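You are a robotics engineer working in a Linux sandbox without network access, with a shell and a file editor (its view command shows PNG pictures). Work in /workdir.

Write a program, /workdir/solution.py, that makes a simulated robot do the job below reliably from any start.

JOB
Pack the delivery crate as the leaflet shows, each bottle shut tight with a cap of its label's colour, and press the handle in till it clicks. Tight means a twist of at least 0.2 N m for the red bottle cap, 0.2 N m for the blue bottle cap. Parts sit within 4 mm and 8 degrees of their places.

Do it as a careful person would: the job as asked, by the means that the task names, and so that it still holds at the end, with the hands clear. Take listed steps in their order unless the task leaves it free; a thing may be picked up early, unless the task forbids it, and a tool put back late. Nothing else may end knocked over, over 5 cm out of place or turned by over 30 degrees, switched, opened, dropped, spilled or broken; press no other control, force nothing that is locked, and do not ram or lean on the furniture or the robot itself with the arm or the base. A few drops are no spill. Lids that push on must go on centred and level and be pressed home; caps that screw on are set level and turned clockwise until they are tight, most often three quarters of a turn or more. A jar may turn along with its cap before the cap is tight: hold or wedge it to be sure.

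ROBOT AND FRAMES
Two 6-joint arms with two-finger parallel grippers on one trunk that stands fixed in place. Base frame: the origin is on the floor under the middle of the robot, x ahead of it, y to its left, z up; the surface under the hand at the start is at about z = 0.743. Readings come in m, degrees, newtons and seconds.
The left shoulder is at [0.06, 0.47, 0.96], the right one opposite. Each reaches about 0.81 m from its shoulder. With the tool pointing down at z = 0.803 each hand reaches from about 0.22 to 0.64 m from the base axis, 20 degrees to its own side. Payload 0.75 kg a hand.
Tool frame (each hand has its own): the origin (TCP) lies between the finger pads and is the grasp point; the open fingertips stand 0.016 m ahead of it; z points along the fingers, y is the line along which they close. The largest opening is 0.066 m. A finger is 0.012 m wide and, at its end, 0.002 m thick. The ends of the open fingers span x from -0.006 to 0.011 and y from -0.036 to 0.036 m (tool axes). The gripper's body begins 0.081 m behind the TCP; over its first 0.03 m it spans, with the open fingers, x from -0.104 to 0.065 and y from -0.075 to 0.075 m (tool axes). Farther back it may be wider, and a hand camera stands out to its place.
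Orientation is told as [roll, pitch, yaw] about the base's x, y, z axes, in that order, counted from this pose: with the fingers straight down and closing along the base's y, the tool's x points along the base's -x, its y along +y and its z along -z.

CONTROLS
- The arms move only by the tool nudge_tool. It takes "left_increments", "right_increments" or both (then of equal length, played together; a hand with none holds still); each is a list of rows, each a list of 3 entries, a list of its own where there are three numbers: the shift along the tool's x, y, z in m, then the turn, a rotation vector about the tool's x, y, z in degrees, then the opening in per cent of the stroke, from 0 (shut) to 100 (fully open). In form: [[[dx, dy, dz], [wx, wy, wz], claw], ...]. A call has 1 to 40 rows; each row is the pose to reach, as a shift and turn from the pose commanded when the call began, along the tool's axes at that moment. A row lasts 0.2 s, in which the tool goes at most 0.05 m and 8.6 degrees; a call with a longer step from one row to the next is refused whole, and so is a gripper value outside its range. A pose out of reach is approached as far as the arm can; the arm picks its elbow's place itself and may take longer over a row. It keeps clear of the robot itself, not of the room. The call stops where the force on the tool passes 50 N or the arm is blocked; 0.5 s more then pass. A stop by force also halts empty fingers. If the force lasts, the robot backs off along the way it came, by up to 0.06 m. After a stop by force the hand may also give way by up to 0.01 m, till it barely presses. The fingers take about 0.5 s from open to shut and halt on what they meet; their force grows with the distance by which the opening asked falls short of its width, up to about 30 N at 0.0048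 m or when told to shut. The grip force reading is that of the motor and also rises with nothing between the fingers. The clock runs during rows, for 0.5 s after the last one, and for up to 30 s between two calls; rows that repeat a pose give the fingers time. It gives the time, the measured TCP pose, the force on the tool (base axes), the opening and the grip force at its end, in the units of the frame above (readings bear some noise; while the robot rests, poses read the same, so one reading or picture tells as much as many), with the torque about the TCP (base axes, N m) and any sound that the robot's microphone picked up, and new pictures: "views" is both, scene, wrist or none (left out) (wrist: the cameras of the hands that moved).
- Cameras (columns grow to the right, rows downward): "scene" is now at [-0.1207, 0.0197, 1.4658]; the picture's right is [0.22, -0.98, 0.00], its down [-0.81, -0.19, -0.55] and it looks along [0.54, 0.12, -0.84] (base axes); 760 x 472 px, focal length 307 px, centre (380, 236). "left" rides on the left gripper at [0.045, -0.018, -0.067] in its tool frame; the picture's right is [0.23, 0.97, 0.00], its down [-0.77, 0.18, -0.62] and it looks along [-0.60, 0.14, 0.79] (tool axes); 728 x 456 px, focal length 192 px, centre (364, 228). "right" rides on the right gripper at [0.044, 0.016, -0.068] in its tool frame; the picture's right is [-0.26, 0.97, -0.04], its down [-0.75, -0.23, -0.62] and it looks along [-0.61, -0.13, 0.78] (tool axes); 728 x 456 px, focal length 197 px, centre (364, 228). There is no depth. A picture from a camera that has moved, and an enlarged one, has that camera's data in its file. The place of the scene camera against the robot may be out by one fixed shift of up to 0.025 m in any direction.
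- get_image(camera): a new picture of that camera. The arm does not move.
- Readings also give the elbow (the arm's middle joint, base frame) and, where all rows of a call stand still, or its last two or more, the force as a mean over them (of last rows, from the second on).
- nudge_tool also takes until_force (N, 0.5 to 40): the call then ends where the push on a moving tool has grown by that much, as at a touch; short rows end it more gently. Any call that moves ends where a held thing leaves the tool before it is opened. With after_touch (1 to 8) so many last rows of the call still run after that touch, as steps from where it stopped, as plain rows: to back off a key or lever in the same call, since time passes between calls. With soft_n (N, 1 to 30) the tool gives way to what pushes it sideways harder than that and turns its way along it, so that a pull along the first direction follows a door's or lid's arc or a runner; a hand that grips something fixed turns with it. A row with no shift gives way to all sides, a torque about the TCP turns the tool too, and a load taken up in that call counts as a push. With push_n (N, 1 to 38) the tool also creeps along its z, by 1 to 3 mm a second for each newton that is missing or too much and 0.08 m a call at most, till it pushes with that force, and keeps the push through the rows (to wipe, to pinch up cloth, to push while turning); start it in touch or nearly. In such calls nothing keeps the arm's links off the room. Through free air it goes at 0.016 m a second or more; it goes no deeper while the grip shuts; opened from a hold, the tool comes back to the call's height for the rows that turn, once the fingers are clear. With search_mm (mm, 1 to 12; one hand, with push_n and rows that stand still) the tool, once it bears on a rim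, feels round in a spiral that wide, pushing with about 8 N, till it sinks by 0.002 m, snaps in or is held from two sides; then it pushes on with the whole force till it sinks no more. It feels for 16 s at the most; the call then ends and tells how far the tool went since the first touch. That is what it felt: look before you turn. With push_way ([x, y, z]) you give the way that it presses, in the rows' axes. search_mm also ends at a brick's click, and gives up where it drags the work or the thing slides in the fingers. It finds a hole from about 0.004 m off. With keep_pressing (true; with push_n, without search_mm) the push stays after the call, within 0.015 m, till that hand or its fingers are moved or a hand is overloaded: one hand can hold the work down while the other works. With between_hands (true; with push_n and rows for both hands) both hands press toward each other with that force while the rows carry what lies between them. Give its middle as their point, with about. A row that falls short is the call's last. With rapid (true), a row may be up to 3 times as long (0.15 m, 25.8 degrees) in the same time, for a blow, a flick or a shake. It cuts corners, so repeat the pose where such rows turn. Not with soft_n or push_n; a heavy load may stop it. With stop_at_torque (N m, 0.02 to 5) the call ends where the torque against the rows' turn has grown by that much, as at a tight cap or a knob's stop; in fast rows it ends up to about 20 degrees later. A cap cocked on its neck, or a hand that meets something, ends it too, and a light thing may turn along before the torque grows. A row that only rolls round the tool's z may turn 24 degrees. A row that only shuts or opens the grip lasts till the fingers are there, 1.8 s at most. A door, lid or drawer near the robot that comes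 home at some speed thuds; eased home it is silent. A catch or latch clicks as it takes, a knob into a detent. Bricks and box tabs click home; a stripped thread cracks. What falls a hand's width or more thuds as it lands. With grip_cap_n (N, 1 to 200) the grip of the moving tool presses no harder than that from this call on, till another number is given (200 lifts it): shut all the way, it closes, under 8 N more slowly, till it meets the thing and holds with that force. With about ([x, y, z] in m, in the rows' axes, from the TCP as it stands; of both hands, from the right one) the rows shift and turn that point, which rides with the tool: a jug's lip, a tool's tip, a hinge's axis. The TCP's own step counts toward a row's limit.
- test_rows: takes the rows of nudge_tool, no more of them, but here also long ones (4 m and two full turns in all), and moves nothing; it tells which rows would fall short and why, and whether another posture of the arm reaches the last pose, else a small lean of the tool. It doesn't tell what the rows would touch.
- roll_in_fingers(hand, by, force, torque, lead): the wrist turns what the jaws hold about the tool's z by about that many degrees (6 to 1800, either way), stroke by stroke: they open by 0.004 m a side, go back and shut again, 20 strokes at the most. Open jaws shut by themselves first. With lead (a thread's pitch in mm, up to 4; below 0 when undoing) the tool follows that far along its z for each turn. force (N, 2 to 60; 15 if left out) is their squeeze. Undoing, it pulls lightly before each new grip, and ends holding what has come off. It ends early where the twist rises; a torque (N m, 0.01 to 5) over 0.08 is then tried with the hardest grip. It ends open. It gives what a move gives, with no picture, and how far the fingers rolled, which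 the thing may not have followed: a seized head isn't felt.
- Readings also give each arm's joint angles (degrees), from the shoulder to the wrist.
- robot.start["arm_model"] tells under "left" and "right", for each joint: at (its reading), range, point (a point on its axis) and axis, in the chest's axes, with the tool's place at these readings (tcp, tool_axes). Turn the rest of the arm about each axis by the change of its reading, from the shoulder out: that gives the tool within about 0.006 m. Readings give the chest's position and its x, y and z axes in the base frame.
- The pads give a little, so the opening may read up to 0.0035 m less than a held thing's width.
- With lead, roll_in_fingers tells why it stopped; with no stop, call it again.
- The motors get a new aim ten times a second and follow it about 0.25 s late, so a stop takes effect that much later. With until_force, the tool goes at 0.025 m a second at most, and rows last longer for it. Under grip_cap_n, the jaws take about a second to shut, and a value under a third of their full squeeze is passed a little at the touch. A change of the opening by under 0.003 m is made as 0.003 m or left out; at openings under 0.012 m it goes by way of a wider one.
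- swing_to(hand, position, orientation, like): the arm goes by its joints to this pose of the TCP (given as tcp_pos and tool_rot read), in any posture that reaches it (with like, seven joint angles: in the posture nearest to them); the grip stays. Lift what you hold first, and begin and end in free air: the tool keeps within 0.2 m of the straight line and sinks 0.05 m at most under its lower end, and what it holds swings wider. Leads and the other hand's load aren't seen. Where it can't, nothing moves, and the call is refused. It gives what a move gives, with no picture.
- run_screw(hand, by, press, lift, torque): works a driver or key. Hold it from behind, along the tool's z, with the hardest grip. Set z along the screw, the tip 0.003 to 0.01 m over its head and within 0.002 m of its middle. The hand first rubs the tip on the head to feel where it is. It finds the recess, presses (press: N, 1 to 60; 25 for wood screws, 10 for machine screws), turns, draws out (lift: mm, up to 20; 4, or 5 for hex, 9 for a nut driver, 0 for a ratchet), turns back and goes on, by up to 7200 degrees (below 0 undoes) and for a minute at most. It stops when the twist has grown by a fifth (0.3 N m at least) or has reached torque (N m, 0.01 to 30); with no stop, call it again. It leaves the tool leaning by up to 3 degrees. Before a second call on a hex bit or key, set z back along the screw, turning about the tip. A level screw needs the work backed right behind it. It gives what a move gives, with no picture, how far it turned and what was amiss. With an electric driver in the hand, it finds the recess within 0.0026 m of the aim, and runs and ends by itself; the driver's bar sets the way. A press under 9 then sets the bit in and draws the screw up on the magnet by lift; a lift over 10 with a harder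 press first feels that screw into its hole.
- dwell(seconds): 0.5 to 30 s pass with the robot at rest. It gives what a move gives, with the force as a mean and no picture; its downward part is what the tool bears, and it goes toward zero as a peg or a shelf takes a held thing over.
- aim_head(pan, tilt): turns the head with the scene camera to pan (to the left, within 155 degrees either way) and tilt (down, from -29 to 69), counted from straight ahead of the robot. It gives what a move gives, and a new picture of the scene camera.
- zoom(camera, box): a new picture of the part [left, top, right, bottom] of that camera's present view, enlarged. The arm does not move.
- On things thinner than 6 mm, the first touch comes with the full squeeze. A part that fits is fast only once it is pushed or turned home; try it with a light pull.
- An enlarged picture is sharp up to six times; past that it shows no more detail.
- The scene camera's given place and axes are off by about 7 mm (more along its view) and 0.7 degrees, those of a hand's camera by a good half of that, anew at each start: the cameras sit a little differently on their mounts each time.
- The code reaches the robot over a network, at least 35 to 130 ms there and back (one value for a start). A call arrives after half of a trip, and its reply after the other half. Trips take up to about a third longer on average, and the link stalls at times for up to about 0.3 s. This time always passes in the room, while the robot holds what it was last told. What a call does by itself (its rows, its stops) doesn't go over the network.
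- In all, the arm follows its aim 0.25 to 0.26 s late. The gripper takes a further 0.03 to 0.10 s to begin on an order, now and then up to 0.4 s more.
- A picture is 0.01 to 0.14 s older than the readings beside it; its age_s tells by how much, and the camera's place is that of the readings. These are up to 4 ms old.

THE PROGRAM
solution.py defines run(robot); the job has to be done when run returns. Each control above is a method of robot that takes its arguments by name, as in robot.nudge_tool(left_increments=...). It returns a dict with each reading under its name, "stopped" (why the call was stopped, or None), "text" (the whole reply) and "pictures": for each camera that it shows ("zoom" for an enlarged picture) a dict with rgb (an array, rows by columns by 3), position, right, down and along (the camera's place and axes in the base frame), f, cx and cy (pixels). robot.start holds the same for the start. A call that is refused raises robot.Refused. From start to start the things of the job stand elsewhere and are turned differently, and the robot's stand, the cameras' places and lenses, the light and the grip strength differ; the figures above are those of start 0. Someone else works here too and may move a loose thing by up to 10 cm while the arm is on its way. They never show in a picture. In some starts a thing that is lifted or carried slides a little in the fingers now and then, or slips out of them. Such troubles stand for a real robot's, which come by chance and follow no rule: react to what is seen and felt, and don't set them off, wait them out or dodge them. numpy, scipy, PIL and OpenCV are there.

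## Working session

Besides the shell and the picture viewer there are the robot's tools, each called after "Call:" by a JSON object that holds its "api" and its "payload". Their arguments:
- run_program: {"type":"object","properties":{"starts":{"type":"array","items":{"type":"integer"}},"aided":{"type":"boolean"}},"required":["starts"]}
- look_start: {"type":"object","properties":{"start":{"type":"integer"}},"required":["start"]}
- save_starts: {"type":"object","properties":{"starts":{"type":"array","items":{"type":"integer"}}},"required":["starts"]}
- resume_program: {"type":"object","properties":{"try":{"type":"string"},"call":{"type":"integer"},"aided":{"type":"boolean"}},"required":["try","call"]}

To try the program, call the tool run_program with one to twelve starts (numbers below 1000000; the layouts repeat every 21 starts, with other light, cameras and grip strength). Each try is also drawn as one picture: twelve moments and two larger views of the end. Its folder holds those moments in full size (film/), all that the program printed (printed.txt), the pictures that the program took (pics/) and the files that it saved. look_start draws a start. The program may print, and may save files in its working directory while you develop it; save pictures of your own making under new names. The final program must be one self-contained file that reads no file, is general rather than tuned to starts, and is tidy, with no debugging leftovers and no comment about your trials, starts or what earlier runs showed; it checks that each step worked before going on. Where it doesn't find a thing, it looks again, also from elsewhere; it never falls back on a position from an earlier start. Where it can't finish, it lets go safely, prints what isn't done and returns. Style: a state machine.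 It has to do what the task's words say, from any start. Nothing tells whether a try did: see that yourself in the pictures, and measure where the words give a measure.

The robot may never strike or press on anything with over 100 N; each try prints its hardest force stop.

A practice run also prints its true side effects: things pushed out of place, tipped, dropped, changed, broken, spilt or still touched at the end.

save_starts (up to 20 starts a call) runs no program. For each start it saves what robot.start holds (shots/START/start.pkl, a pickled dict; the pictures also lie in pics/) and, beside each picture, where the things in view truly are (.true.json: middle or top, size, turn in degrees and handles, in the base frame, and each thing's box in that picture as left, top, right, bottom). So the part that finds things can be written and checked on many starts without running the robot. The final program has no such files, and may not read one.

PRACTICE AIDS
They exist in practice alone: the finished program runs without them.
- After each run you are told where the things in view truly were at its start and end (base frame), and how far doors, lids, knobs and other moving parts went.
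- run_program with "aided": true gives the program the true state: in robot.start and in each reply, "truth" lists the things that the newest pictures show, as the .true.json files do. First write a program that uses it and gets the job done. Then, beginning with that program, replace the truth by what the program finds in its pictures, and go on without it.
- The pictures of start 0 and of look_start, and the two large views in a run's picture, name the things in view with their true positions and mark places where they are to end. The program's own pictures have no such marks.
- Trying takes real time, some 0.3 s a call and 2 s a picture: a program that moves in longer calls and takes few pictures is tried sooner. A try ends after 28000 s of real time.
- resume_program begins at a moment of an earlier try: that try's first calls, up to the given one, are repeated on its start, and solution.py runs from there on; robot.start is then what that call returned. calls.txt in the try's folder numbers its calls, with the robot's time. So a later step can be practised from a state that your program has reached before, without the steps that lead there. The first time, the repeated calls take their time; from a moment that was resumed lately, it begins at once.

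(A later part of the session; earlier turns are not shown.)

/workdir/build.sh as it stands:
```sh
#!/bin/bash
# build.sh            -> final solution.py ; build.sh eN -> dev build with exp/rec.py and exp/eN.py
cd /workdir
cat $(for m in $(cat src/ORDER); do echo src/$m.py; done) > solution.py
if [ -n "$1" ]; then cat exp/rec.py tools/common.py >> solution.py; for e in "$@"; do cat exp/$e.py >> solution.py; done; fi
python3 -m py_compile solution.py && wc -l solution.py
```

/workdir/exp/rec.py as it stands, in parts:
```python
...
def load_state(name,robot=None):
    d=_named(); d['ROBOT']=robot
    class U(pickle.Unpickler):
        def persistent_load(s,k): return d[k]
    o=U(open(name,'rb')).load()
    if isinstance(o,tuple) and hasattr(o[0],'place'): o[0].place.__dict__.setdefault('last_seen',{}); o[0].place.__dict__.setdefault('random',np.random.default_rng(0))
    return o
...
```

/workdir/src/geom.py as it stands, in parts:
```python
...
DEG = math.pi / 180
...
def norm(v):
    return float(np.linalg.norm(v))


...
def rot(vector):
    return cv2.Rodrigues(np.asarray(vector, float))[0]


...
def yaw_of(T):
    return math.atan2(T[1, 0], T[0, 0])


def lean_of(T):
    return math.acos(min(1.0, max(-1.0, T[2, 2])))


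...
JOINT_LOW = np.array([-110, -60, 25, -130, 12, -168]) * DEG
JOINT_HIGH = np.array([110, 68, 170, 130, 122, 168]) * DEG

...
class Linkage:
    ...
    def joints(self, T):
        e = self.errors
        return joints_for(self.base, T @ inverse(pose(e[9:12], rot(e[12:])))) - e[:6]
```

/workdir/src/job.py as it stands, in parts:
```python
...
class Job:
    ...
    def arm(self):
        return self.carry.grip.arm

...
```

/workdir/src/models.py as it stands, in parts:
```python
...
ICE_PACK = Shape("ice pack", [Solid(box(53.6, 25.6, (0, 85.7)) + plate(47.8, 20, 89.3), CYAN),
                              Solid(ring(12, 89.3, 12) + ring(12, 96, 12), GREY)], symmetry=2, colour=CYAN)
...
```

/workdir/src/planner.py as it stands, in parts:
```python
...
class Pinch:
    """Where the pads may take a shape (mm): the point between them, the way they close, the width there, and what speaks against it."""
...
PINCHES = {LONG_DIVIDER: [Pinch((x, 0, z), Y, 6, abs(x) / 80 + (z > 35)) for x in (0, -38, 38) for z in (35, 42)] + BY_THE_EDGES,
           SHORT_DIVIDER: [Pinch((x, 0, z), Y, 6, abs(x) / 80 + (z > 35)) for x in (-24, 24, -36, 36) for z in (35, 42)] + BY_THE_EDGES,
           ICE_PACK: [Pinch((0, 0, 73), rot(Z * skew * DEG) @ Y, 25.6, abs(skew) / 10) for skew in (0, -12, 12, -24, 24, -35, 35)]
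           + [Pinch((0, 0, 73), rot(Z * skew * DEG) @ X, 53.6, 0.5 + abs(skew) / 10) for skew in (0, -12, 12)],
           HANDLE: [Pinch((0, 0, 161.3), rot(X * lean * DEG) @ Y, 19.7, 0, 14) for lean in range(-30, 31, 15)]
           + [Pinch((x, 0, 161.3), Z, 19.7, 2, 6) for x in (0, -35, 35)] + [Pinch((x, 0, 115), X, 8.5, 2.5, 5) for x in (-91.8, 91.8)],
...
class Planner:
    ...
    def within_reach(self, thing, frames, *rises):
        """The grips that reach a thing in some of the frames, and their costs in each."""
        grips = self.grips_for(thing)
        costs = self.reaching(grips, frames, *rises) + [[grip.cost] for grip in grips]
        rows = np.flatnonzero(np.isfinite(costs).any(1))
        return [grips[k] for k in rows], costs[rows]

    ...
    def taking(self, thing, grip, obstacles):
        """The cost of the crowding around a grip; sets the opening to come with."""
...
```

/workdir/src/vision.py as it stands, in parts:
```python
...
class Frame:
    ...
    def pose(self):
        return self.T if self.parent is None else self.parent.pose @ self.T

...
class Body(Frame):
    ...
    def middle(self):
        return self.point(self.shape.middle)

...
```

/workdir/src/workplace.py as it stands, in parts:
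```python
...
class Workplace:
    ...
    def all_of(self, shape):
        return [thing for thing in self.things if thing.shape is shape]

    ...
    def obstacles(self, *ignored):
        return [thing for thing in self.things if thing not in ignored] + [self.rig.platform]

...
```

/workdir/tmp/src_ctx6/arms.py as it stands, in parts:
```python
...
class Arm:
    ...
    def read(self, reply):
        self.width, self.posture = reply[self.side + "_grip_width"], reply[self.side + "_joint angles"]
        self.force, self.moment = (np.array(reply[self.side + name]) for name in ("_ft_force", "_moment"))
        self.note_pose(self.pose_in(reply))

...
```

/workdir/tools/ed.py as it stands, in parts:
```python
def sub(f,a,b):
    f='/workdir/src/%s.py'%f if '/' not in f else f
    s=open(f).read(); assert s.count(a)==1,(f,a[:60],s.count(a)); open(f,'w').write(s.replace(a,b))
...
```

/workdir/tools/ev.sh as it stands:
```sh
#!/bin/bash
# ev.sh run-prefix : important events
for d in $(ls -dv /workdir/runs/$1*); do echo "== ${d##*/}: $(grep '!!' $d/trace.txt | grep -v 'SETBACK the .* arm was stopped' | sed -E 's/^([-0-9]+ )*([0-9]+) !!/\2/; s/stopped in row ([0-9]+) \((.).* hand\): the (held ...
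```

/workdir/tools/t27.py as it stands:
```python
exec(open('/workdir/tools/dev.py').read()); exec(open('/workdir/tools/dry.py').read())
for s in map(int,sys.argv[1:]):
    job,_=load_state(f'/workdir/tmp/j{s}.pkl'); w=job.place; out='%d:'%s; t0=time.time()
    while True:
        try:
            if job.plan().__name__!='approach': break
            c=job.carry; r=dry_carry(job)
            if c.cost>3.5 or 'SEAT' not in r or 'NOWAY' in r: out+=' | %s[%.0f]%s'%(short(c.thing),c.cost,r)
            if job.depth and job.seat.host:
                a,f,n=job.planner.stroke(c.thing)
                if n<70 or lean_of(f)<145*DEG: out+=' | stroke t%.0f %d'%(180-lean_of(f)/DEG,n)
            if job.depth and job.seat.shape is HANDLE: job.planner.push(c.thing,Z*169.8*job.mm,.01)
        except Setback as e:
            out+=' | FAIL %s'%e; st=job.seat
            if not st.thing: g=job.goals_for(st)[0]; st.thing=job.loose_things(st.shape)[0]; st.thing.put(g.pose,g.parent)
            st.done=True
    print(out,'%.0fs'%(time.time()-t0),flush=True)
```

```bash
cd /workdir && cat tools/dry.py && cd tools && export OMP_NUM_THREADS=1 && cat > t59.py <<'E'
exec(open('/workdir/tools/dev.py').read()); exec(open('/workdir/tools/dry.py').read())
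for s in (18,2,9,10):
    job,_=load_state(f'/workdir/tmp/j{s}.pkl'); w=job.place; p=job.planner
    for t in w.all_of(ICE_PACK):
        d=min(norm((t.middle-a.shoulder)[:2]) for a in w.rig.arms)
        if d<0.66: continue
        print(s,t.middle.round(3),round(yaw_of(t.pose)/DEG),round(d,3),t.scale)
        for name,P in [('orig',PINCHES[ICE_PACK]),
            ('high',[Pinch((0,0,78),rot(Z*k*DEG)@Y,25.6,abs(k)/10) for k in (0,-12,12,-24,24,-35,35)]),
            ('ends',[Pinch((x,0,73),rot(Z*k*DEG)@Y,25.6,abs(k)/10) for k in (0,-12,12,-24,24,-35,35) for x in (-12,12)]),
            ('bite3',[Pinch((0,0,73),rot(Z*k*DEG)@Y,25.6,abs(k)/10,3) for k in (0,-12,12,-24,24,-35,35)]),
            ]:
            keep=PINCHES[ICE_PACK]; PINCHES[ICE_PACK]=P
            g,c=p.within_reach(t,[t],0,0.03); PINCHES[ICE_PACK]=keep
            r=sorted([(c[k,0]+p.taking(t,g[k],w.obstacles(t)),k) for k in range(len(g))])[:3]
            print('  ',name,len(g),[(round(x,1),(g[k].arm.joints(t.pose@g[k].T)/DEG).round().astype(int).tolist(),round(180-lean_of(t.pose@g[k].T)/DEG), round(math.acos(abs(g[k].T[1,1]))/DEG)) for x,k in r])
E
python3 t59.py
```

```text
def teleport(job,arm,q):
    job.planner.route(arm,q); arm.note_pose(forward(arm.shoulder,q)[0])
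def dry_carry(job):
    c=job.carry; t=c.thing; out=''
    while c:
        arm=c.grip.arm; o=job.rig.other(arm); job.carry=c
        out+=' %s w%.0f t%.0f/%.0f>%s'%(arm.side[0],c.grip.width/MM,180-lean_of(t.pose@c.grip.T)/DEG,180-lean_of(c.goal.pose@c.grip.T)/DEG,'air' if c.onward else 'SEAT' if job.depth else 'table%.0f'%(lean_of(c.goal.pose)/DEG))
        try:
            if not o.load and not o.at_home: teleport(job,o,o.home)
            arm.opening=arm.width=c.grip.opening; teleport(job,arm,arm.joints(backed_off(t.pose@c.grip.T,STANDOFF)))
            arm.note_pose(forward(arm.shoulder,arm.joints(t.pose@c.grip.T))[0]); arm.opening=0; arm.width=c.grip.width; t.put(t.pose,arm.hand); arm.load=t
            if o.load:
                o.load=None; o.opening=o.width=o.width+.02; o.note_pose(forward(o.shoulder,o.joints(backed_off(o.hand.T,STANDOFF)))[0]); teleport(job,o,o.home)
            else: arm.note_pose(forward(arm.shoulder,arm.joints(shifted(arm.hand.T,.025*Z)))[0])
            teleport(job,arm,arm.joints(job.hand_at(0 if c.onward else job.hover)))
        except Setback as e: out+=' NOWAY(load %s)'%bool(arm.load); arm.load=t; o.load=None; t.T=inverse(c.grip.T)
        arm.note_pose(forward(arm.shoulder,arm.joints(job.hand_at(0)))[0])
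        last,c=c,c.onward
    t.put(last.goal.pose,last.goal.parent); arm.load=None; arm.opening=arm.width=arm.width+.012; arm.note_pose(forward(arm.shoulder,arm.joints(backed_off(arm.hand.T,STANDOFF)))[0])
    if job.depth: job.seat.thing,job.seat.done=t,True
    return out
Workplace.glance=lambda w:[]; Workplace.take_stock=lambda w,v:0
18 [ 0.72 -0.09  0.78] 80 0.758 0.9512740246516853
   orig 0 []
   high 0 []
   ends 4 [(np.float64(6.8), [24, 68, 44, 60, 21, -71], 60, 35), (np.float64(7.0), [24, 67, 46, 64, 21, 104], 60, 35), (np.float64(inf), [24, 68, 51, 108, 22, 60], 70, 35)]
   bite3 1 [(np.float64(7.0), [25, 68, 44, 60, 20, 108], 60, 35)]
18 [ 0.66 -0.05  0.78] 171 0.736 0.9512740246516853
   orig 8 [(np.float64(4.6), [41, 67, 39, -39, 33, 49], 50, 24), (np.float64(4.8), [41, 66, 41, -42, 32, -128], 50, 24), (np.float64(5.0), [42, 64, 51, -73, 24, 83], 60, 24)]
   high 8 [(np.float64(4.6), [41, 66, 39, -39, 33, 49], 50, 24), (np.float64(4.7), [41, 66, 42, -41, 32, -128], 50, 24), (np.float64(4.9), [42, 64, 51, -73, 24, 82], 60, 24)]
   ends 15 [(np.float64(4.3), [42, 64, 44, -43, 31, 54], 50, 24), (np.float64(4.4), [42, 64, 46, -45, 30, -123], 50, 24), (np.float64(4.8), [42, 63, 54, -78, 24, 89], 60, 24)]
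   bite3 8 [(np.float64(4.5), [41, 66, 41, -40, 32, 50], 50, 24), (np.float64(4.6), [41, 65, 43, -43, 31, -127], 50, 24), (np.float64(4.9), [42, 63, 52, -75, 24, 85], 60, 24)]
2 [0.64 0.07 0.79] 134 0.706 0.9516184889587123
   orig 38 [(np.float64(3.4), [-30, 66, 35, -24, 47, 42], 40, 12), (np.float64(5.6), [-42, 61, 51, 49, 33, -62], 50, 35), (np.float64(5.7), [-42, 60, 52, 50, 32, 116], 50, 35)]
   high 38 [(np.float64(2.1), [-33, 61, 43, -14, 38, 24], 40, 0), (np.float64(2.9), [-33, 60, 46, -14, 37, -155], 40, 0), (np.float64(3.1), [-30, 65, 35, -24, 47, 42], 40, 12)]
   ends 70 [(np.float64(2.2), [-33, 66, 34, -12, 42, 22], 40, 0), (np.float64(2.8), [-33, 65, 38, -12, 40, -157], 40, 0), (np.float64(2.9), [-33, 66, 31, -7, 55, -162], 30, 0)]
   bite3 38 [(np.float64(3.2), [-30, 64, 37, -25, 46, 43], 40, 12), (np.float64(5.4), [-42, 60, 52, 49, 32, -63], 50, 35), (np.float64(5.5), [-40, 65, 37, 27, 46, -41], 40, 35)]
9 [0.68 0.12 0.8 ] 101 0.711 1.0271095449463505
   orig 27 [(np.float64(3.7), [-19, 67, 41, -62, 50, 90], 60, 12), (np.float64(4.0), [-37, 62, 46, 50, 41, -61], 50, 78), (np.float64(4.1), [-23, 61, 47, -42, 40, 66], 50, 24)]
   high 20 [(np.float64(3.6), [-19, 67, 41, -61, 50, 89], 60, 12), (np.float64(4.1), [-23, 61, 47, -42, 40, 65], 50, 24), (np.float64(4.1), [-23, 60, 48, -42, 39, -114], 50, 24)]
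   ends 39 [(np.float64(3.3), [-19, 67, 35, -44, 55, 74], 50, 12), (np.float64(4.0), [-22, 60, 50, -45, 39, 69], 50, 24), (np.float64(4.0), [-22, 59, 52, -45, 38, -110], 50, 24)]
   bite3 22 [(np.float64(3.6), [-19, 66, 43, -62, 50, 91], 60, 12), (np.float64(4.0), [-23, 60, 48, -43, 39, 66], 50, 24), (np.float64(4.1), [-23, 60, 50, -43, 39, -113], 50, 24)]
10 [ 0.66 -0.05  0.78] 70 0.73 1.0458893401044767
   orig 12 [(np.float64(inf), [28, 65, 41, 44, 34, 122], 50, 12), (np.float64(inf), [27, 63, 52, 75, 26, 91], 60, 12), (np.float64(inf), [26, 64, 57, 106, 29, 60], 70, 12)]
   high 13 [(np.float64(inf), [28, 65, 42, 43, 34, 122], 50, 12), (np.float64(inf), [27, 63, 52, 74, 26, 92], 60, 12), (np.float64(inf), [26, 64, 57, 106, 29, 61], 70, 12)]
   ends 25 [(np.float64(inf), [23, 68, 43, 70, 42, 90], 60, 0), (np.float64(inf), [23, 68, 42, 70, 42, -90], 60, 0), (np.float64(inf), [27, 62, 48, 48, 32, 117], 50, 12)]
   bite3 14 [(np.float64(inf), [28, 64, 43, 45, 33, 121], 50, 12), (np.float64(inf), [27, 62, 53, 76, 26, 90], 60, 12), (np.float64(inf), [26, 64, 58, 107, 29, 59], 70, 12)]
```

```bash
cd /workdir && cat tools/ed.py && PYTHONPATH=tools python3 - <<'E'
from ed import *
sub('geom','np.array([110, 68, 170','np.array([110, 69, 170')
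sub('planner','''           ICE_PACK: [Pinch((0, 0, 73), rot(Z * skew * DEG) @ Y, 25.6, abs(skew) / 10) for skew in (0, -12, 12, -24, 24, -35, 35)]
''','''           ICE_PACK: [Pinch((x, 0, z), rot(Z * skew * DEG) @ Y, 25.6, abs(skew) / 10 + abs(x) / 12)
                      for x, z in ((0, 73), (-12, 76), (12, 76)) for skew in (0, -12, 12, -24, 24, -35, 35)]
''')
E
cd tools && export OMP_NUM_THREADS=1 && (python3 t27.py 18 10 13 14 15 > ../tmp/a.txt 2>&1 & python3 t27.py 16 17 19 20 9 > ../tmp/b.txt 2>&1; wait; cat ../tmp/a.txt ../tmp/b.txt)
```

```text
def sub(f,a,b):
    f='/workdir/src/%s.py'%f if '/' not in f else f
    s=open(f).read(); assert s.count(a)==1,(f,a[:60],s.count(a)); open(f,'w').write(s.replace(a,b))
def between(f,a,b,new):
    f='/workdir/src/%s.py'%f if '/' not in f else f
    s=open(f).read(); assert s.count(a)==1,(f,a,s.count(a)); i=s.index(a); j=s.index(b,i+1) if b else len(s); open(f,'w').write(s[:i]+new+s[j:])
18: | IP[8] r w24 t50/50>table0 | IP[11] r w24 t60/60>table0 | H[7] r w19 t20/54>air l w19 t40/10>SEAT 20s
10: | LD[4] l w6 t10/24>air r w6 t20/30>SEAT | RB[2] r w31 t30/30>table0 | IP[7] r w27 t50/50>table0 | stroke t35 60 | H[6] r w21 t30/40>air l w21 t46/41>SEAT 23s
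13: | H[6] r w18 t0/90>SEAT 28s
14: | C[-5] l w11 t0/0>table0 | H[5] r w19 t20/54>air l w19 t45/20>SEAT 34s
15: | LD[4] l w6 t10/24>air r w6 t20/30>SEAT | SD[4] l w6 t20/20>SEAT | IP[3] r w25 t0/0>table0 | stroke t35 60 | H[6] r w8 t0/39>air l w19 t34/31>SEAT 19s
16: | IP[4] r w50 t20/20>table0 | H[7] r w18 t20/54>air l w18 t40/10>SEAT 20s
17: | H[6] r w19 t30/40>air l w19 t48/25>SEAT 19s
19: | H[5] r w21 t20/38>air l w21 t54/33>SEAT 19s
20: | IP[4] r w24 t10/10>table0 | H[6] r w19 t10/54>air l w19 t41/30>SEAT 18s
9: | IP[4] r w26 t10/10>table0 | IP[5] l w26 t50/50>SEAT | RC[4] r w36 t50/50>SEAT | H[6] r w20 t20/38>air l w20 t54/33>SEAT 18s
```

```bash
cd /workdir && cp -r src tmp/src_ctx7 && ./build.sh trace e11
```

```text
2372 solution.py
```

Call:
{"api": "run_program", "payload": {"starts": [13,14,15,16,17,18,19,20], "aided": true}}

```text
start 13: the program ran to its end; ended at 1167 s after 955 calls; force stops 0; side effects: none; picture: runs/034_start13/film.png
truly, at the start (base frame, m): long divider middle [0.374, 0.257, 0.763], turned 66.0 degrees; short divider middle [0.34, 0.272, 0.763], turned 66.0 degrees; ice pack middle [0.471, -0.261, 0.779], turned -177.0 degrees; short divider middle [0.306, 0.288, 0.763], turned 66.0 degrees; ice pack middle [0.451, 0.275, 0.779], turned -159.0 degrees; black coffee bottle middle [0.543, -0.028, 0.798], turned -1.0 degrees; black coffee bottle middle [0.505, 0.142, 0.798], turned 169.0 degrees; milk coffee bottle middle [0.319, 0.448, 0.798], turned -81.0 degrees; milk coffee bottle middle [0.6, -0.118, 0.798], turned 107.0 degrees; red bottle cap middle [0.257, 0.124, 0.742], turned 147.0 degrees; red bottle cap middle [0.292, 0.075, 0.742], turned -81.0 degrees; blue bottle cap middle [0.205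, 0.234, 0.742], turned -52.0 degrees; blue bottle cap middle [0.212, -0.028, 0.742], turned -57.0 degrees; carrying handle middle [0.399, -0.131, 0.743], turned -86.0 degrees; slotted stand middle [0.34, 0.272, 0.743], turned -114.0 degrees; delivery crate middle [0.393, 0.085, 0.765], turned -83.0 degrees
truly, at the end (base frame, m): ice pack middle [0.355, 0.098, 0.788], turned -104.0 degrees; ice pack middle [0.412, 0.084, 0.788], turned -104.0 degrees; black coffee bottle middle [0.367, 0.142, 0.808], turned -18.0 degrees; black coffee bottle middle [0.422, 0.128, 0.808], turned 166.0 degrees; milk coffee bottle middle [0.401, 0.041, 0.808], turned -105.0 degrees; milk coffee bottle middle [0.344, 0.055, 0.808], turned 75.0 degrees; red bottle cap middle [0.422, 0.128, 0.867], turned 131.0 degrees; red bottle cap middle [0.367, 0.142, 0.867], turned 143.0 degrees; blue bottle cap middle [0.344, 0.055, 0.867], turned -37.0 degrees; blue bottle cap middle [0.401, 0.041, 0.867], turned -30.0 degrees; carrying handle middle [0.383, 0.092, 0.84], turned 76.0 degrees; red drip filter middle [0.407, -0.355, 0.763], turned -76.0 degrees; blue drip filter middle [0.264, -0.379, 0.763], turned -116.0 degrees; gold filter lid middle [0.32, -0.476, 0.748], turned -60.0 degrees; slotted stand middle [0.337, 0.274, 0.743], turned -114.0 degrees; blue filter lid middle [0.417, -0.508, 0.748], turned -101.0 degrees
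bring: the left arm was stopped: stopped in row 10 (left hand): the held thing left the tool; the commanded pose is now the measured one
the blue cap is tight at 0.65 N m
the blue cap is tight at 0.58 N m
the red cap is tight at 0.36 N m
the red cap is tight at 0.42 N m
the handle has clicked in
the crate is packed

start 14: the program ran to its end; ended at 1095 s after 976 calls; force stops 0; side effects: none; picture: runs/034_start14/film.png
truly, at the start (base frame, m): long divider middle [0.319, 0.245, 0.77], turned 83.0 degrees; short divider middle [0.28, 0.234, 0.77], turned 84.0 degrees; ice pack middle [0.593, 0.1, 0.786], turned -151.0 degrees; short divider middle [0.243, 0.253, 0.77], turned 83.0 degrees; ice pack middle [0.608, 0.302, 0.786], turned 53.0 degrees; black coffee bottle middle [0.293, -0.002, 0.806], turned -28.0 degrees; black coffee bottle middle [0.55, -0.236, 0.806], turned -89.0 degrees; milk coffee bottle middle [0.536, -0.088, 0.806], turned -119.0 degrees; milk coffee bottle middle [0.389, 0.292, 0.806], turned -22.0 degrees; red bottle cap middle [0.299, 0.119, 0.748], turned 54.0 degrees; red bottle cap middle [0.224, 0.057, 0.748], turned -29.0 degrees; blue bottle cap middle [0.446, -0.084, 0.748], turned -51.0 degrees; blue bottle cap middle [0.558, 0.029, 0.748], turned 144.0 degrees; carrying handle middle [0.374, -0.216, 0.75], turned -92.0 degrees; slotted stand middle [0.281, 0.249, 0.75], turned -97.0 degrees; delivery crate middle [0.426, 0.086, 0.772], turned -86.0 degrees
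truly, at the end (base frame, m): ice pack middle [0.371, 0.086, 0.796], turned -99.0 degrees; ice pack middle [0.429, 0.076, 0.796], turned 81.0 degrees; black coffee bottle middle [0.437, 0.122, 0.816], turned -101.0 degrees; black coffee bottle middle [0.378, 0.131, 0.816], turned -102.0 degrees; milk coffee bottle middle [0.364, 0.04, 0.816], turned -101.0 degrees; milk coffee bottle middle [0.423, 0.031, 0.816], turned -10.0 degrees; red bottle cap middle [0.378, 0.131, 0.877], turned -129.0 degrees; red bottle cap middle [0.437, 0.122, 0.877], turned -30.0 degrees; blue bottle cap middle [0.423, 0.031, 0.877], turned 127.0 degrees; blue bottle cap middle [0.364, 0.04, 0.877], turned -8.0 degrees; carrying handle middle [0.4, 0.081, 0.849], turned 81.0 degrees; red drip filter middle [0.401, -0.415, 0.77], turned -101.0 degrees; blue drip filter middle [0.267, -0.392, 0.77], turned -127.0 degrees; gold filter lid middle [0.308, -0.494, 0.754], turned -76.0 degrees; slotted stand middle [0.28, 0.25, 0.75], turned -97.0 degrees; blue filter lid middle [0.469, -0.481, 0.754], turned -91.0 degrees
the blue cap is tight at 0.49 N m
the blue cap is tight at 0.67 N m
the red cap is tight at 0.45 N m
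the red cap is tight at 1.15 N m
the handle has clicked in
the crate is packed

start 15: the program ran to its end; ended at 1433 s after 1361 calls; force stops 0; side effects: none; picture: runs/034_start15/film.png
truly, at the start (base frame, m): long divider middle [0.41, 0.238, 0.761], turned 88.0 degrees; short divider middle [0.371, 0.239, 0.761], turned 88.0 degrees; ice pack middle [0.539, -0.348, 0.778], turned -9.0 degrees; short divider middle [0.35, 0.234, 0.761], turned 87.0 degrees; ice pack middle [0.627, 0.14, 0.778], turned -99.0 degrees; black coffee bottle middle [0.667, -0.078, 0.799], turned 154.0 degrees; black coffee bottle middle [0.541, 0.283, 0.799], turned -87.0 degrees; milk coffee bottle middle [0.544, -0.231, 0.799], turned 58.0 degrees; milk coffee bottle middle [0.386, -0.125, 0.799], turned -148.0 degrees; red bottle cap middle [0.565, 0.165, 0.739], turned -8.0 degrees; red bottle cap middle [0.336, 0.112, 0.739], turned 114.0 degrees; blue bottle cap middle [0.379, 0.034, 0.739], turned -123.0 degrees; blue bottle cap middle [0.327, -0.026, 0.739], turned 20.0 degrees; carrying handle middle [0.363, -0.281, 0.74], turned -96.0 degrees; delivery crate middle [0.516, 0.005, 0.763], turned -127.0 degrees; slotted stand middle [0.371, 0.239, 0.74], turned -92.0 degrees
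truly, at the end (base frame, m): ice pack middle [0.495, 0.024, 0.788], turned -127.0 degrees; ice pack middle [0.542, -0.013, 0.788], turned -127.0 degrees; black coffee bottle middle [0.523, 0.061, 0.809], turned 140.0 degrees; black coffee bottle middle [0.572, 0.024, 0.809], turned -129.0 degrees; milk coffee bottle middle [0.514, -0.051, 0.809], turned 51.0 degrees; milk coffee bottle middle [0.465, -0.014, 0.809], turned -131.0 degrees; red bottle cap middle [0.523, 0.061, 0.871], turned -155.0 degrees; red bottle cap middle [0.572, 0.024, 0.871], turned 71.0 degrees; blue bottle cap middle [0.465, -0.014, 0.871], turned 105.0 degrees; blue bottle cap middle [0.514, -0.051, 0.871], turned -31.0 degrees; carrying handle middle [0.518, 0.005, 0.843], turned 53.0 degrees; blue drip filter middle [0.31, -0.445, 0.762], turned -96.0 degrees; red drip filter middle [0.459, -0.468, 0.762], turned -104.0 degrees; gold filter lid middle [0.364, -0.539, 0.745], turned -112.0 degrees; slotted stand middle [0.368, 0.24, 0.74], turned -92.0 degrees; gold drip filter middle [0.565, -0.488, 0.762], turned -127.0 degrees
grasp: the left arm was stopped: stopped in row 3 (left hand): the held thing left the tool; the commanded pose is now the measured one
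the red cap is tight at 0.63 N m
the red cap is tight at 0.66 N m
enter: the blue cap catches on the rim
the blue cap is tight at 0.63 N m
the blue cap is tight at 0.52 N m
the handle has clicked in
the crate is packed

start 16: the program ran to its end; ended at 1154 s after 1014 calls; force stops 0; side effects: none; picture: runs/034_start16/film.png
truly, at the start (base frame, m): long divider middle [0.366, 0.328, 0.759], turned 82.0 degrees; short divider middle [0.312, 0.342, 0.765], turned 75.0 degrees; ice pack middle [0.53, 0.37, 0.781], turned -148.0 degrees; short divider middle [0.276, 0.352, 0.765], turned 75.0 degrees; ice pack middle [0.637, -0.189, 0.781], turned 33.0 degrees; black coffee bottle middle [0.431, 0.326, 0.8], turned -56.0 degrees; black coffee bottle middle [0.29, 0.076, 0.8], turned -90.0 degrees; milk coffee bottle middle [0.513, 0.489, 0.8], turned 2.0 degrees; milk coffee bottle middle [0.562, 0.187, 0.8], turned -110.0 degrees; red bottle cap middle [0.299, 0.212, 0.744], turned -68.0 degrees; red bottle cap middle [0.25, 0.159, 0.744], turned -160.0 degrees; blue bottle cap middle [0.283, 0.486, 0.744], turned 68.0 degrees; blue bottle cap middle [0.513, -0.242, 0.744], turned -13.0 degrees; carrying handle middle [0.401, -0.139, 0.745], turned -90.0 degrees; slotted stand middle [0.312, 0.342, 0.745], turned -105.0 degrees; delivery crate middle [0.44, 0.157, 0.767], turned -80.0 degrees
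truly, at the end (base frame, m): long divider middle [0.44, 0.157, 0.769], turned -80.0 degrees; short divider middle [0.442, 0.142, 0.769], turned -170.0 degrees; ice pack middle [0.469, 0.163, 0.79], turned -80.0 degrees; short divider middle [0.437, 0.172, 0.769], turned -170.0 degrees; ice pack middle [0.41, 0.153, 0.79], turned 100.0 degrees; black coffee bottle middle [0.462, 0.205, 0.81], turned -80.0 degrees; black coffee bottle middle [0.404, 0.196, 0.81], turned 7.0 degrees; milk coffee bottle middle [0.476, 0.118, 0.81], turned -82.0 degrees; milk coffee bottle middle [0.419, 0.108, 0.81], turned -82.0 degrees; red bottle cap middle [0.404, 0.196, 0.869], turned 109.0 degrees; red bottle cap middle [0.462, 0.205, 0.869], turned 54.0 degrees; blue bottle cap middle [0.476, 0.118, 0.869], turned 90.0 degrees; blue bottle cap middle [0.419, 0.108, 0.869], turned -69.0 degrees; carrying handle middle [0.44, 0.157, 0.842], turned 99.0 degrees; blue drip filter middle [0.345, -0.31, 0.767], turned -98.0 degrees; gold filter lid middle [0.391, -0.411, 0.75], turned -59.0 degrees
the blue cap is tight at 0.71 N m
the blue cap is tight at 0.69 N m
the red cap is tight at 0.84 N m
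the red cap is tight at 0.69 N m
the handle has clicked in
the crate is packed

start 17: the program ran to its end; ended at 1406 s after 1200 calls; force stops 0; side effects: none; picture: runs/034_start17/film.png
truly, at the start (base frame, m): long divider middle [0.396, 0.295, 0.762], turned 52.0 degrees; short divider middle [0.354, 0.327, 0.767], turned 53.0 degrees; ice pack middle [0.282, 0.178, 0.783], turned -52.0 degrees; short divider middle [0.299, 0.345, 0.762], turned 55.0 degrees; ice pack middle [0.55, -0.155, 0.783], turned -149.0 degrees; black coffee bottle middle [0.434, 0.172, 0.803], turned 95.0 degrees; black coffee bottle middle [0.647, -0.195, 0.803], turned -127.0 degrees; milk coffee bottle middle [0.609, -0.057, 0.803], turned 32.0 degrees; milk coffee bottle middle [0.61, 0.18, 0.803], turned -164.0 degrees; red bottle cap middle [0.262, -0.135, 0.746], turned -25.0 degrees; red bottle cap middle [0.312, 0.028, 0.746], turned -175.0 degrees; blue bottle cap middle [0.649, 0.115, 0.746], turned 167.0 degrees; blue bottle cap middle [0.29, -0.048, 0.746], turned -107.0 degrees; carrying handle middle [0.415, -0.233, 0.748], turned -67.0 degrees; delivery crate middle [0.424, 0.013, 0.769], turned -110.0 degrees; slotted stand middle [0.354, 0.327, 0.748], turned -127.0 degrees
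truly, at the end (base frame, m): ice pack middle [0.457, -0.002, 0.793], turned 65.0 degrees; ice pack middle [0.403, 0.021, 0.793], turned 65.0 degrees; black coffee bottle middle [0.476, 0.038, 0.813], turned 64.0 degrees; black coffee bottle middle [0.423, 0.063, 0.813], turned -118.0 degrees; milk coffee bottle middle [0.385, -0.019, 0.813], turned -118.0 degrees; milk coffee bottle middle [0.438, -0.044, 0.813], turned 153.0 degrees; red bottle cap middle [0.423, 0.063, 0.872], turned 43.0 degrees; red bottle cap middle [0.476, 0.038, 0.872], turned -5.0 degrees; blue bottle cap middle [0.385, -0.019, 0.872], turned -41.0 degrees; blue bottle cap middle [0.438, -0.044, 0.872], turned 113.0 degrees; carrying handle middle [0.43, 0.009, 0.846], turned 65.0 degrees; blue drip filter middle [0.279, -0.424, 0.769], turned -117.0 degrees; slotted stand middle [0.351, 0.33, 0.748], turned -127.0 degrees; red drip filter middle [0.437, -0.423, 0.769], turned -61.0 degrees; gold filter lid middle [0.35, -0.494, 0.753], turned -45.0 degrees; gold drip filter middle [0.554, -0.419, 0.769], turned -84.0 degrees
enter: the short divider catches on the rim
bring: the right arm was stopped: stopped in row 9 (right hand): the held thing left the tool; the commanded pose is now the measured one
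the red cap is tight at 0.77 N m
the blue cap is tight at 0.51 N m
the blue cap is tight at 0.62 N m
bring: the left arm was stopped: stopped in row 6 (left hand): the held thing left the tool; the commanded pose is now the measured one
the red cap is tight at 0.82 N m
the handle has clicked in
the crate is packed

start 18: the program ran to its end; ended at 1157 s after 1070 calls; force stops 0; side effects: none; picture: runs/034_start18/film.png
truly, at the start (base frame, m): long divider middle [0.336, 0.318, 0.762], turned 97.0 degrees; short divider middle [0.298, 0.313, 0.762], turned 97.0 degrees; ice pack middle [0.718, -0.101, 0.778], turned -10.0 degrees; short divider middle [0.26, 0.309, 0.762], turned 97.0 degrees; ice pack middle [0.661, -0.053, 0.778], turned -99.0 degrees; black coffee bottle middle [0.628, 0.279, 0.798], turned -72.0 degrees; black coffee bottle middle [0.612, 0.067, 0.798], turned 47.0 degrees; milk coffee bottle middle [0.433, 0.398, 0.798], turned 85.0 degrees; milk coffee bottle middle [0.497, 0.325, 0.798], turned -107.0 degrees; red bottle cap middle [0.37, 0.071, 0.741], turned -13.0 degrees; red bottle cap middle [0.312, 0.423, 0.741], turned -99.0 degrees; blue bottle cap middle [0.368, 0.155, 0.741], turned -59.0 degrees; blue bottle cap middle [0.399, -0.024, 0.741], turned 168.0 degrees; carrying handle middle [0.444, -0.146, 0.742], turned -70.0 degrees; slotted stand middle [0.298, 0.313, 0.742], turned -83.0 degrees; delivery crate middle [0.498, 0.164, 0.764], turned -85.0 degrees
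truly, at the end (base frame, m): long divider middle [0.499, 0.164, 0.766], turned 95.0 degrees; ice pack middle [0.47, 0.162, 0.788], turned 95.0 degrees; short divider middle [0.5, 0.148, 0.766], turned 5.0 degrees; ice pack middle [0.529, 0.166, 0.788], turned 95.0 degrees; black coffee bottle middle [0.524, 0.212, 0.808], turned -87.0 degrees; black coffee bottle middle [0.466, 0.207, 0.808], turned 91.0 degrees; milk coffee bottle middle [0.473, 0.117, 0.808], turned 93.0 degrees; milk coffee bottle middle [0.532, 0.121, 0.808], turned -177.0 degrees; red bottle cap middle [0.524, 0.212, 0.868], turned -114.0 degrees; red bottle cap middle [0.466, 0.207, 0.868], turned 26.0 degrees; blue bottle cap middle [0.532, 0.121, 0.868], turned 82.0 degrees; blue bottle cap middle [0.473, 0.117, 0.868], turned 55.0 degrees; carrying handle middle [0.498, 0.164, 0.841], turned 95.0 degrees; blue drip filter middle [0.407, -0.324, 0.764], turned -84.0 degrees; slotted stand middle [0.296, 0.314, 0.742], turned -83.0 degrees; gold filter lid middle [0.442, -0.424, 0.747], turned -117.0 degrees
the blue cap is tight at 0.62 N m
the blue cap is tight at 0.61 N m
the red cap is tight at 0.77 N m
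the red cap is tight at 0.59 N m
the handle has clicked in
the crate is packed

start 19: the program ran to its end; ended at 1164 s after 1037 calls; force stops 0; side effects: none; picture: runs/034_start19/film.png
truly, at the start (base frame, m): long divider middle [0.505, 0.209, 0.773], turned -132.0 degrees; short divider middle [0.473, 0.238, 0.773], turned 48.0 degrees; ice pack middle [0.621, 0.016, 0.792], turned 31.0 degrees; short divider middle [0.442, 0.267, 0.773], turned 48.0 degrees; ice pack middle [0.601, -0.13, 0.792], turned 178.0 degrees; black coffee bottle middle [0.622, 0.194, 0.814], turned -117.0 degrees; black coffee bottle middle [0.514, -0.301, 0.814], turned 50.0 degrees; milk coffee bottle middle [0.656, -0.326, 0.814], turned -49.0 degrees; milk coffee bottle middle [0.693, 0.088, 0.814], turned -83.0 degrees; red bottle cap middle [0.304, -0.052, 0.749], turned 68.0 degrees; red bottle cap middle [0.282, 0.053, 0.749], turned 155.0 degrees; blue bottle cap middle [0.371, 0.142, 0.749], turned -7.0 degrees; blue bottle cap middle [0.235, -0.189, 0.749], turned -3.0 degrees; carrying handle middle [0.36, -0.279, 0.751], turned -104.0 degrees; gold drip filter middle [0.446, -0.479, 0.77], turned -128.0 degrees; red drip filter middle [0.32, -0.44, 0.77], turned -103.0 degrees
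truly, at the end (base frame, m): short divider middle [0.434, -0.056, 0.778], turned 172.0 degrees; ice pack middle [0.403, -0.034, 0.802], turned 82.0 degrees; short divider middle [0.438, -0.021, 0.778], turned 172.0 degrees; ice pack middle [0.469, -0.043, 0.802], turned -98.0 degrees; black coffee bottle middle [0.477, 0.007, 0.825], turned -100.0 degrees; black coffee bottle middle [0.41, 0.017, 0.825], turned 79.0 degrees; milk coffee bottle middle [0.462, -0.094, 0.825], turned -10.0 degrees; milk coffee bottle middle [0.395, -0.084, 0.825], turned -100.0 degrees; red bottle cap middle [0.41, 0.017, 0.893], turned -78.0 degrees; red bottle cap middle [0.477, 0.007, 0.893], turned 102.0 degrees; blue bottle cap middle [0.395, -0.084, 0.893], turned -61.0 degrees; blue bottle cap middle [0.462, -0.094, 0.893], turned 109.0 degrees; carrying handle middle [0.436, -0.039, 0.862], turned 82.0 degrees; red drip filter middle [0.32, -0.44, 0.77], turned -103.0 degrees; blue drip filter middle [0.218, -0.416, 0.77], turned -103.0 degrees; gold drip filter middle [0.446, -0.479, 0.77], turned -128.0 degrees
the red cap is tight at 0.94 N m
the red cap is tight at 1.13 N m
the blue cap is tight at 0.88 N m
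the blue cap is tight at 0.97 N m
the handle has clicked in
the crate is packed

start 20: the program ran to its end; ended at 1195 s after 1084 calls; force stops 0; side effects: none; picture: runs/034_start20/film.png
truly, at the start (base frame, m): long divider middle [0.475, 0.278, 0.762], turned 86.0 degrees; short divider middle [0.438, 0.281, 0.762], turned 86.0 degrees; ice pack middle [0.632, -0.346, 0.778], turned -88.0 degrees; short divider middle [0.4, 0.284, 0.762], turned 86.0 degrees; ice pack middle [0.712, 0.17, 0.778], turned 34.0 degrees; black coffee bottle middle [0.594, 0.364, 0.798], turned -125.0 degrees; black coffee bottle middle [0.677, -0.262, 0.798], turned -1.0 degrees; milk coffee bottle middle [0.357, -0.048, 0.798], turned 81.0 degrees; milk coffee bottle middle [0.597, -0.11, 0.798], turned -151.0 degrees; red bottle cap middle [0.314, 0.047, 0.741], turned 90.0 degrees; red bottle cap middle [0.608, 0.252, 0.741], turned -152.0 degrees; blue bottle cap middle [0.547, -0.204, 0.741], turned 83.0 degrees; blue bottle cap middle [0.356, 0.114, 0.741], turned -172.0 degrees; carrying handle middle [0.345, -0.208, 0.742], turned -95.0 degrees; slotted stand middle [0.438, 0.281, 0.742], turned -94.0 degrees; delivery crate middle [0.5, 0.073, 0.764], turned -92.0 degrees
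truly, at the end (base frame, m): ice pack middle [0.474, 0.079, 0.787], turned -99.0 degrees; ice pack middle [0.532, 0.071, 0.787], turned 82.0 degrees; black coffee bottle middle [0.539, 0.115, 0.807], turned 169.0 degrees; black coffee bottle middle [0.481, 0.124, 0.807], turned 78.0 degrees; milk coffee bottle middle [0.525, 0.026, 0.807], turned 79.0 degrees; milk coffee bottle middle [0.467, 0.035, 0.807], turned -101.0 degrees; red bottle cap middle [0.539, 0.115, 0.867], turned 50.0 degrees; red bottle cap middle [0.481, 0.124, 0.867], turned 176.0 degrees; blue bottle cap middle [0.467, 0.035, 0.867], turned 83.0 degrees; blue bottle cap middle [0.525, 0.026, 0.867], turned 38.0 degrees; carrying handle middle [0.503, 0.075, 0.84], turned 81.0 degrees; red drip filter middle [0.378, -0.384, 0.76], turned -100.0 degrees; blue drip filter middle [0.275, -0.366, 0.76], turned -100.0 degrees; blue filter lid middle [0.347, -0.507, 0.747], turned -72.0 degrees; gold filter lid middle [0.232, -0.463, 0.747], turned -66.0 degrees; slotted stand middle [0.433, 0.282, 0.742], turned -94.0 degrees
the blue cap is tight at 0.55 N m
the blue cap is tight at 0.54 N m
the red cap is tight at 0.56 N m
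the red cap is tight at 0.56 N m
the handle has clicked in
the crate is packed
```

```bash
cd /workdir && rm -rf runs/034_start*/pics && bash tools/ev.sh 034 && cat exp/rec.py tools/dev.py && sed -n 1,60p tools/common.py; ls runs/034_start13 | grep -v '^s[0-9]*.pkl'
```

```text
== 034_start13: 295 thud held thing left r10|312 found BB [387 386 796] lean 0 |934 snap |955 end 1604s cpu 252s 389 MB undone 0|
== 034_start14: 955 snap |976 end 1482s cpu 217s 408 MB undone 0|
== 034_start15: 332 held thing left r3|349 found RB [539 277 800] lean 0 |898 SB blue cap catches on the rim|1340 snap |1361 end 2043s cpu 278s 315 MB undone 0|
== 034_start16: 993 snap |1014 end 1635s cpu 208s 357 MB undone 0|
== 034_start17: 175 SB short divider catches on the rim|466 held thing left r9|483 found BB [540 -90 763] lean 90 |964 thud held thing left r6|981 found RC [289 -80 746] lean 180 |1179 snap |1200 end 1806s cpu 254s 651 MB undone 0|
== 034_start18: 1047 snap |1070 end 1594s cpu 219s 385 MB undone 0|
== 034_start19: 112 gone BB [696 88 815]|122 found BB [697 88 814] lean 0 |1016 snap |1037 end 1553s cpu 211s 386 MB undone 0|
== 034_start20: 141 shifted SD [-3.9 0.7 0]|1063 snap |1084 end 1743s cpu 271s 347 MB undone 0|

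# ---- dev harness: records calls, saves/restores state
import pickle, time, sys, types, io, os
np.set_printoptions(suppress=True,linewidth=200,precision=2)
def _slim(r):
    r=dict(r)
    if r.get('pictures'): r['pictures']={k:{**v,'rgb':cv2.imencode('.png',v['rgb'],[cv2.IMWRITE_PNG_COMPRESSION,1])[1]} for k,v in r['pictures'].items()}
    return r
class Rec:
    def __init__(s,robot):
        s.r=robot; s.start=robot.start; s.Refused=robot.Refused; s.n=0; s.f=open('log.pkl','wb'); s.truth=robot.start.get('truth'); s.last=robot.start; s.t0=time.time()
        pickle.dump(('start',{},_slim(robot.start)),s.f)
    def __getattr__(s,n):
        def f(**k):
            try: r=getattr(s.r,n)(**k)
            except s.Refused as e:
                pickle.dump((n,k,{'refused':str(e)}),s.f); s.f.flush(); s.n+=1; raise
            s.n+=1
            if r.get('truth'): s.truth=r['truth']
            if 'time' in r: s.last=r
            pickle.dump((n,k,_slim(r)),s.f); s.f.flush(); return r
        return f
def _named():
    d={}
    for k,v in list(globals().items()):
        if isinstance(v,type) and v.__module__==Frame.__module__ or isinstance(v,Shape) and k.isupper(): d[k]=v
        elif isinstance(v,dict) and k.isupper(): d.update({f'{k}[{a}]':b for a,b in v.items() if isinstance(b,Shape)})
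    return d
def save_state(obj,name):
    ids={id(v):k for k,v in _named().items()}
    class P(pickle.Pickler):
        def persistent_id(s,o): return 'ROBOT' if type(o).__name__ in('Rec','Replay') else ids.get(id(o))
    with open(name,'wb') as f: P(f).dump(obj)
def load_state(name,robot=None):
    d=_named(); d['ROBOT']=robot
    class U(pickle.Unpickler):
        def persistent_load(s,k): return d[k]
    o=U(open(name,'rb')).load()
    if isinstance(o,tuple) and hasattr(o[0],'place'): o[0].place.__dict__.setdefault('last_seen',{}); o[0].place.__dict__.setdefault('random',np.random.default_rng(0))
    return o
def extra(r): return [l for l in r['text'].split('\n') if l and not l.startswith(('left','right','chest','head','time'))]
UN=np.r_[[MM]*3,[DEG]*3]
def shots(name,w,pics,bodies=None):
    sheet([overlay(p,bodies or w.things,w.things) for p in pics],len(pics),name+'.png')
def rel(b,T): return step_to(np.eye(4),inverse(T)@b.pose)/UN
import sys,pickle,os,time,json
sys.path.insert(0,'/workdir/tools')
for _m in open('/workdir/src/ORDER').read().split():
    exec(compile(open(f'/workdir/src/{_m}.py').read(),f'src/{_m}.py','exec'))
np.set_printoptions(suppress=True,linewidth=200,precision=2)
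exec(open('/workdir/tools/common.py').read())
exec(open('/workdir/exp/rec.py').read())
def read_log(run):
    f=open(f'/workdir/runs/{run}/log.pkl','rb'); L=[]
    while True:
        try: L.append(pickle.load(f))
        except (EOFError,pickle.UnpicklingError): return L
def fat(r):
    r=dict(r)
    if r.get('pictures'): r['pictures']={k:{**v,'rgb':cv2.imdecode(v['rgb'],1)} for k,v in r['pictures'].items()}
    return r
class Diverged(BaseException): pass
class Replay:
    class Refused(Exception): pass
    def __init__(s,run,n=0): s.L=read_log(run); s.n=n; s.start=s.last=fat(s.L[0][2]); s.truth=s.start.get('truth'); s.t0=time.time()
    def __getattr__(s,n):
        def f(**k):
            s.n+=1
            if s.n>=len(s.L) or s.L[s.n][0]!=n: raise Diverged((s.n,n))
            r=fat(s.L[s.n][2])
            if 'refused' in r: raise s.Refused(r['refused'])
            if r.get('truth'): s.truth=r['truth']
            if 'time' in r: s.last=r
            return r
        return f
exec(open('/workdir/exp/trace.py').read())
def replay(run,n,first=None):
    import glob
    first=min(int(os.path.basename(f)[1:-4]) for f in glob.glob(f'/workdir/runs/{run}/s[0-9]*.pkl')) if first is None else first
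    R=Replay(run,n-first); job,name=load_state(f'/workdir/runs/{run}/s{n}.pkl',R); return R,job,getattr(job,name)
SCALES=np.array([1.,1.057,0.93,0.972,0.936,1.027,0.94,0.954,1.02,1.007,1.021,0.953,0.908,0.915,0.941,0.968,0.915,0.924,0.93,1.051,0.926])*1.024
TRUE_SHAPES={'long divider':LONG_DIVIDER,'short divider':SHORT_DIVIDER,'ice pack':ICE_PACK,'black coffee bottle':BOTTLE[RED],'milk coffee bottle':BOTTLE[BLUE],'red bottle cap':CAP[RED],'blue bottle cap':CAP[BLUE],'carrying handle':HANDLE,'delivery crate':CRATE,'slotted stand':STAND}
def true_bodies(things,s):
    out=[]
    for t in things:
        if t['name'] not in TRUE_SHAPES: continue
        sh=TRUE_SHAPES[t['name']]; yaw=t['yaw']*DEG+(math.pi/2 if sh is ICE_PACK else 0)
        R=rot(Z*yaw)
        if sh is HANDLE and t['tilt']>45: R=R@rot(X*math.pi/2)
        p=np.array(t['centre'])-R@sh.middle*s
        if sh is not HANDLE: p[2]=t['foot_top_z'][0]+0.0003
        out.append(Body(sh,pose(p,R),scale=s)); out[-1].centre=t['centre']
    return out
def overlay(pic,bodies,scene,k=1,gain=1.5,reach=2.5):
    im=cv2.resize(np.clip(pic.rgb*gain*100/pic.level,0,255).astype(np.uint8)[...,::-1],None,fx=k,fy=k,interpolation=cv2.INTER_CUBIC)
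    for b in bodies:
        o=Outline(b,pic,scene,2000)
        if not len(o.local): continue
        px=pic.project(b.point(o.local))[0]; off,sure=o.match(reach)
        for p,f,s,bd in zip(px,off,sure,o.border):
            c=((0,255,0) if bd else (255,255,0)) if s>0.2 and abs(f)<1.5 else (255,0,255)
            q=np.round((p+0.5)*k-0.5).astype(int)
            im[q[1]:q[1]+1+(k>1),q[0]:q[0]+1+(k>1)]=c
    return im
def sheet(ims,cols,name,sc=1):
    ims=[cv2.resize(i,None,fx=sc,fy=sc,interpolation=cv2.INTER_AREA) for i in ims]
    h=max(i.shape[0] for i in ims);w=max(i.shape[1] for i in ims)
    ims=[cv2.copyMakeBorder(i,0,h-i.shape[0],0,w-i.shape[1],0) for i in ims]
    while len(ims)%cols: ims.append(np.zeros_like(ims[0]))
    cv2.imwrite(name,np.vstack([np.hstack(ims[i:i+cols]) for i in range(0,len(ims),cols)]))
SH={'left':np.array([.06,.47,.96]),'right':np.array([.06,-.47,.96])}
def load(s,run='007'):
    L=pickle.load(open(f'runs/{run}_start{s}/log.pkl','rb')); T={}
    for _,_,r in L:
        for t in r.get('truth') or []:
            if not any(k[0]==t['name'] and norm(np.subtract(k[1],t['centre']))<.01 for k in T): T[(t['name'],tuple(t['centre']))]=t
    return L,list(T.values())
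calls.txt
film
film.png
log.pkl
printed.txt
solution.py
trace.txt
```

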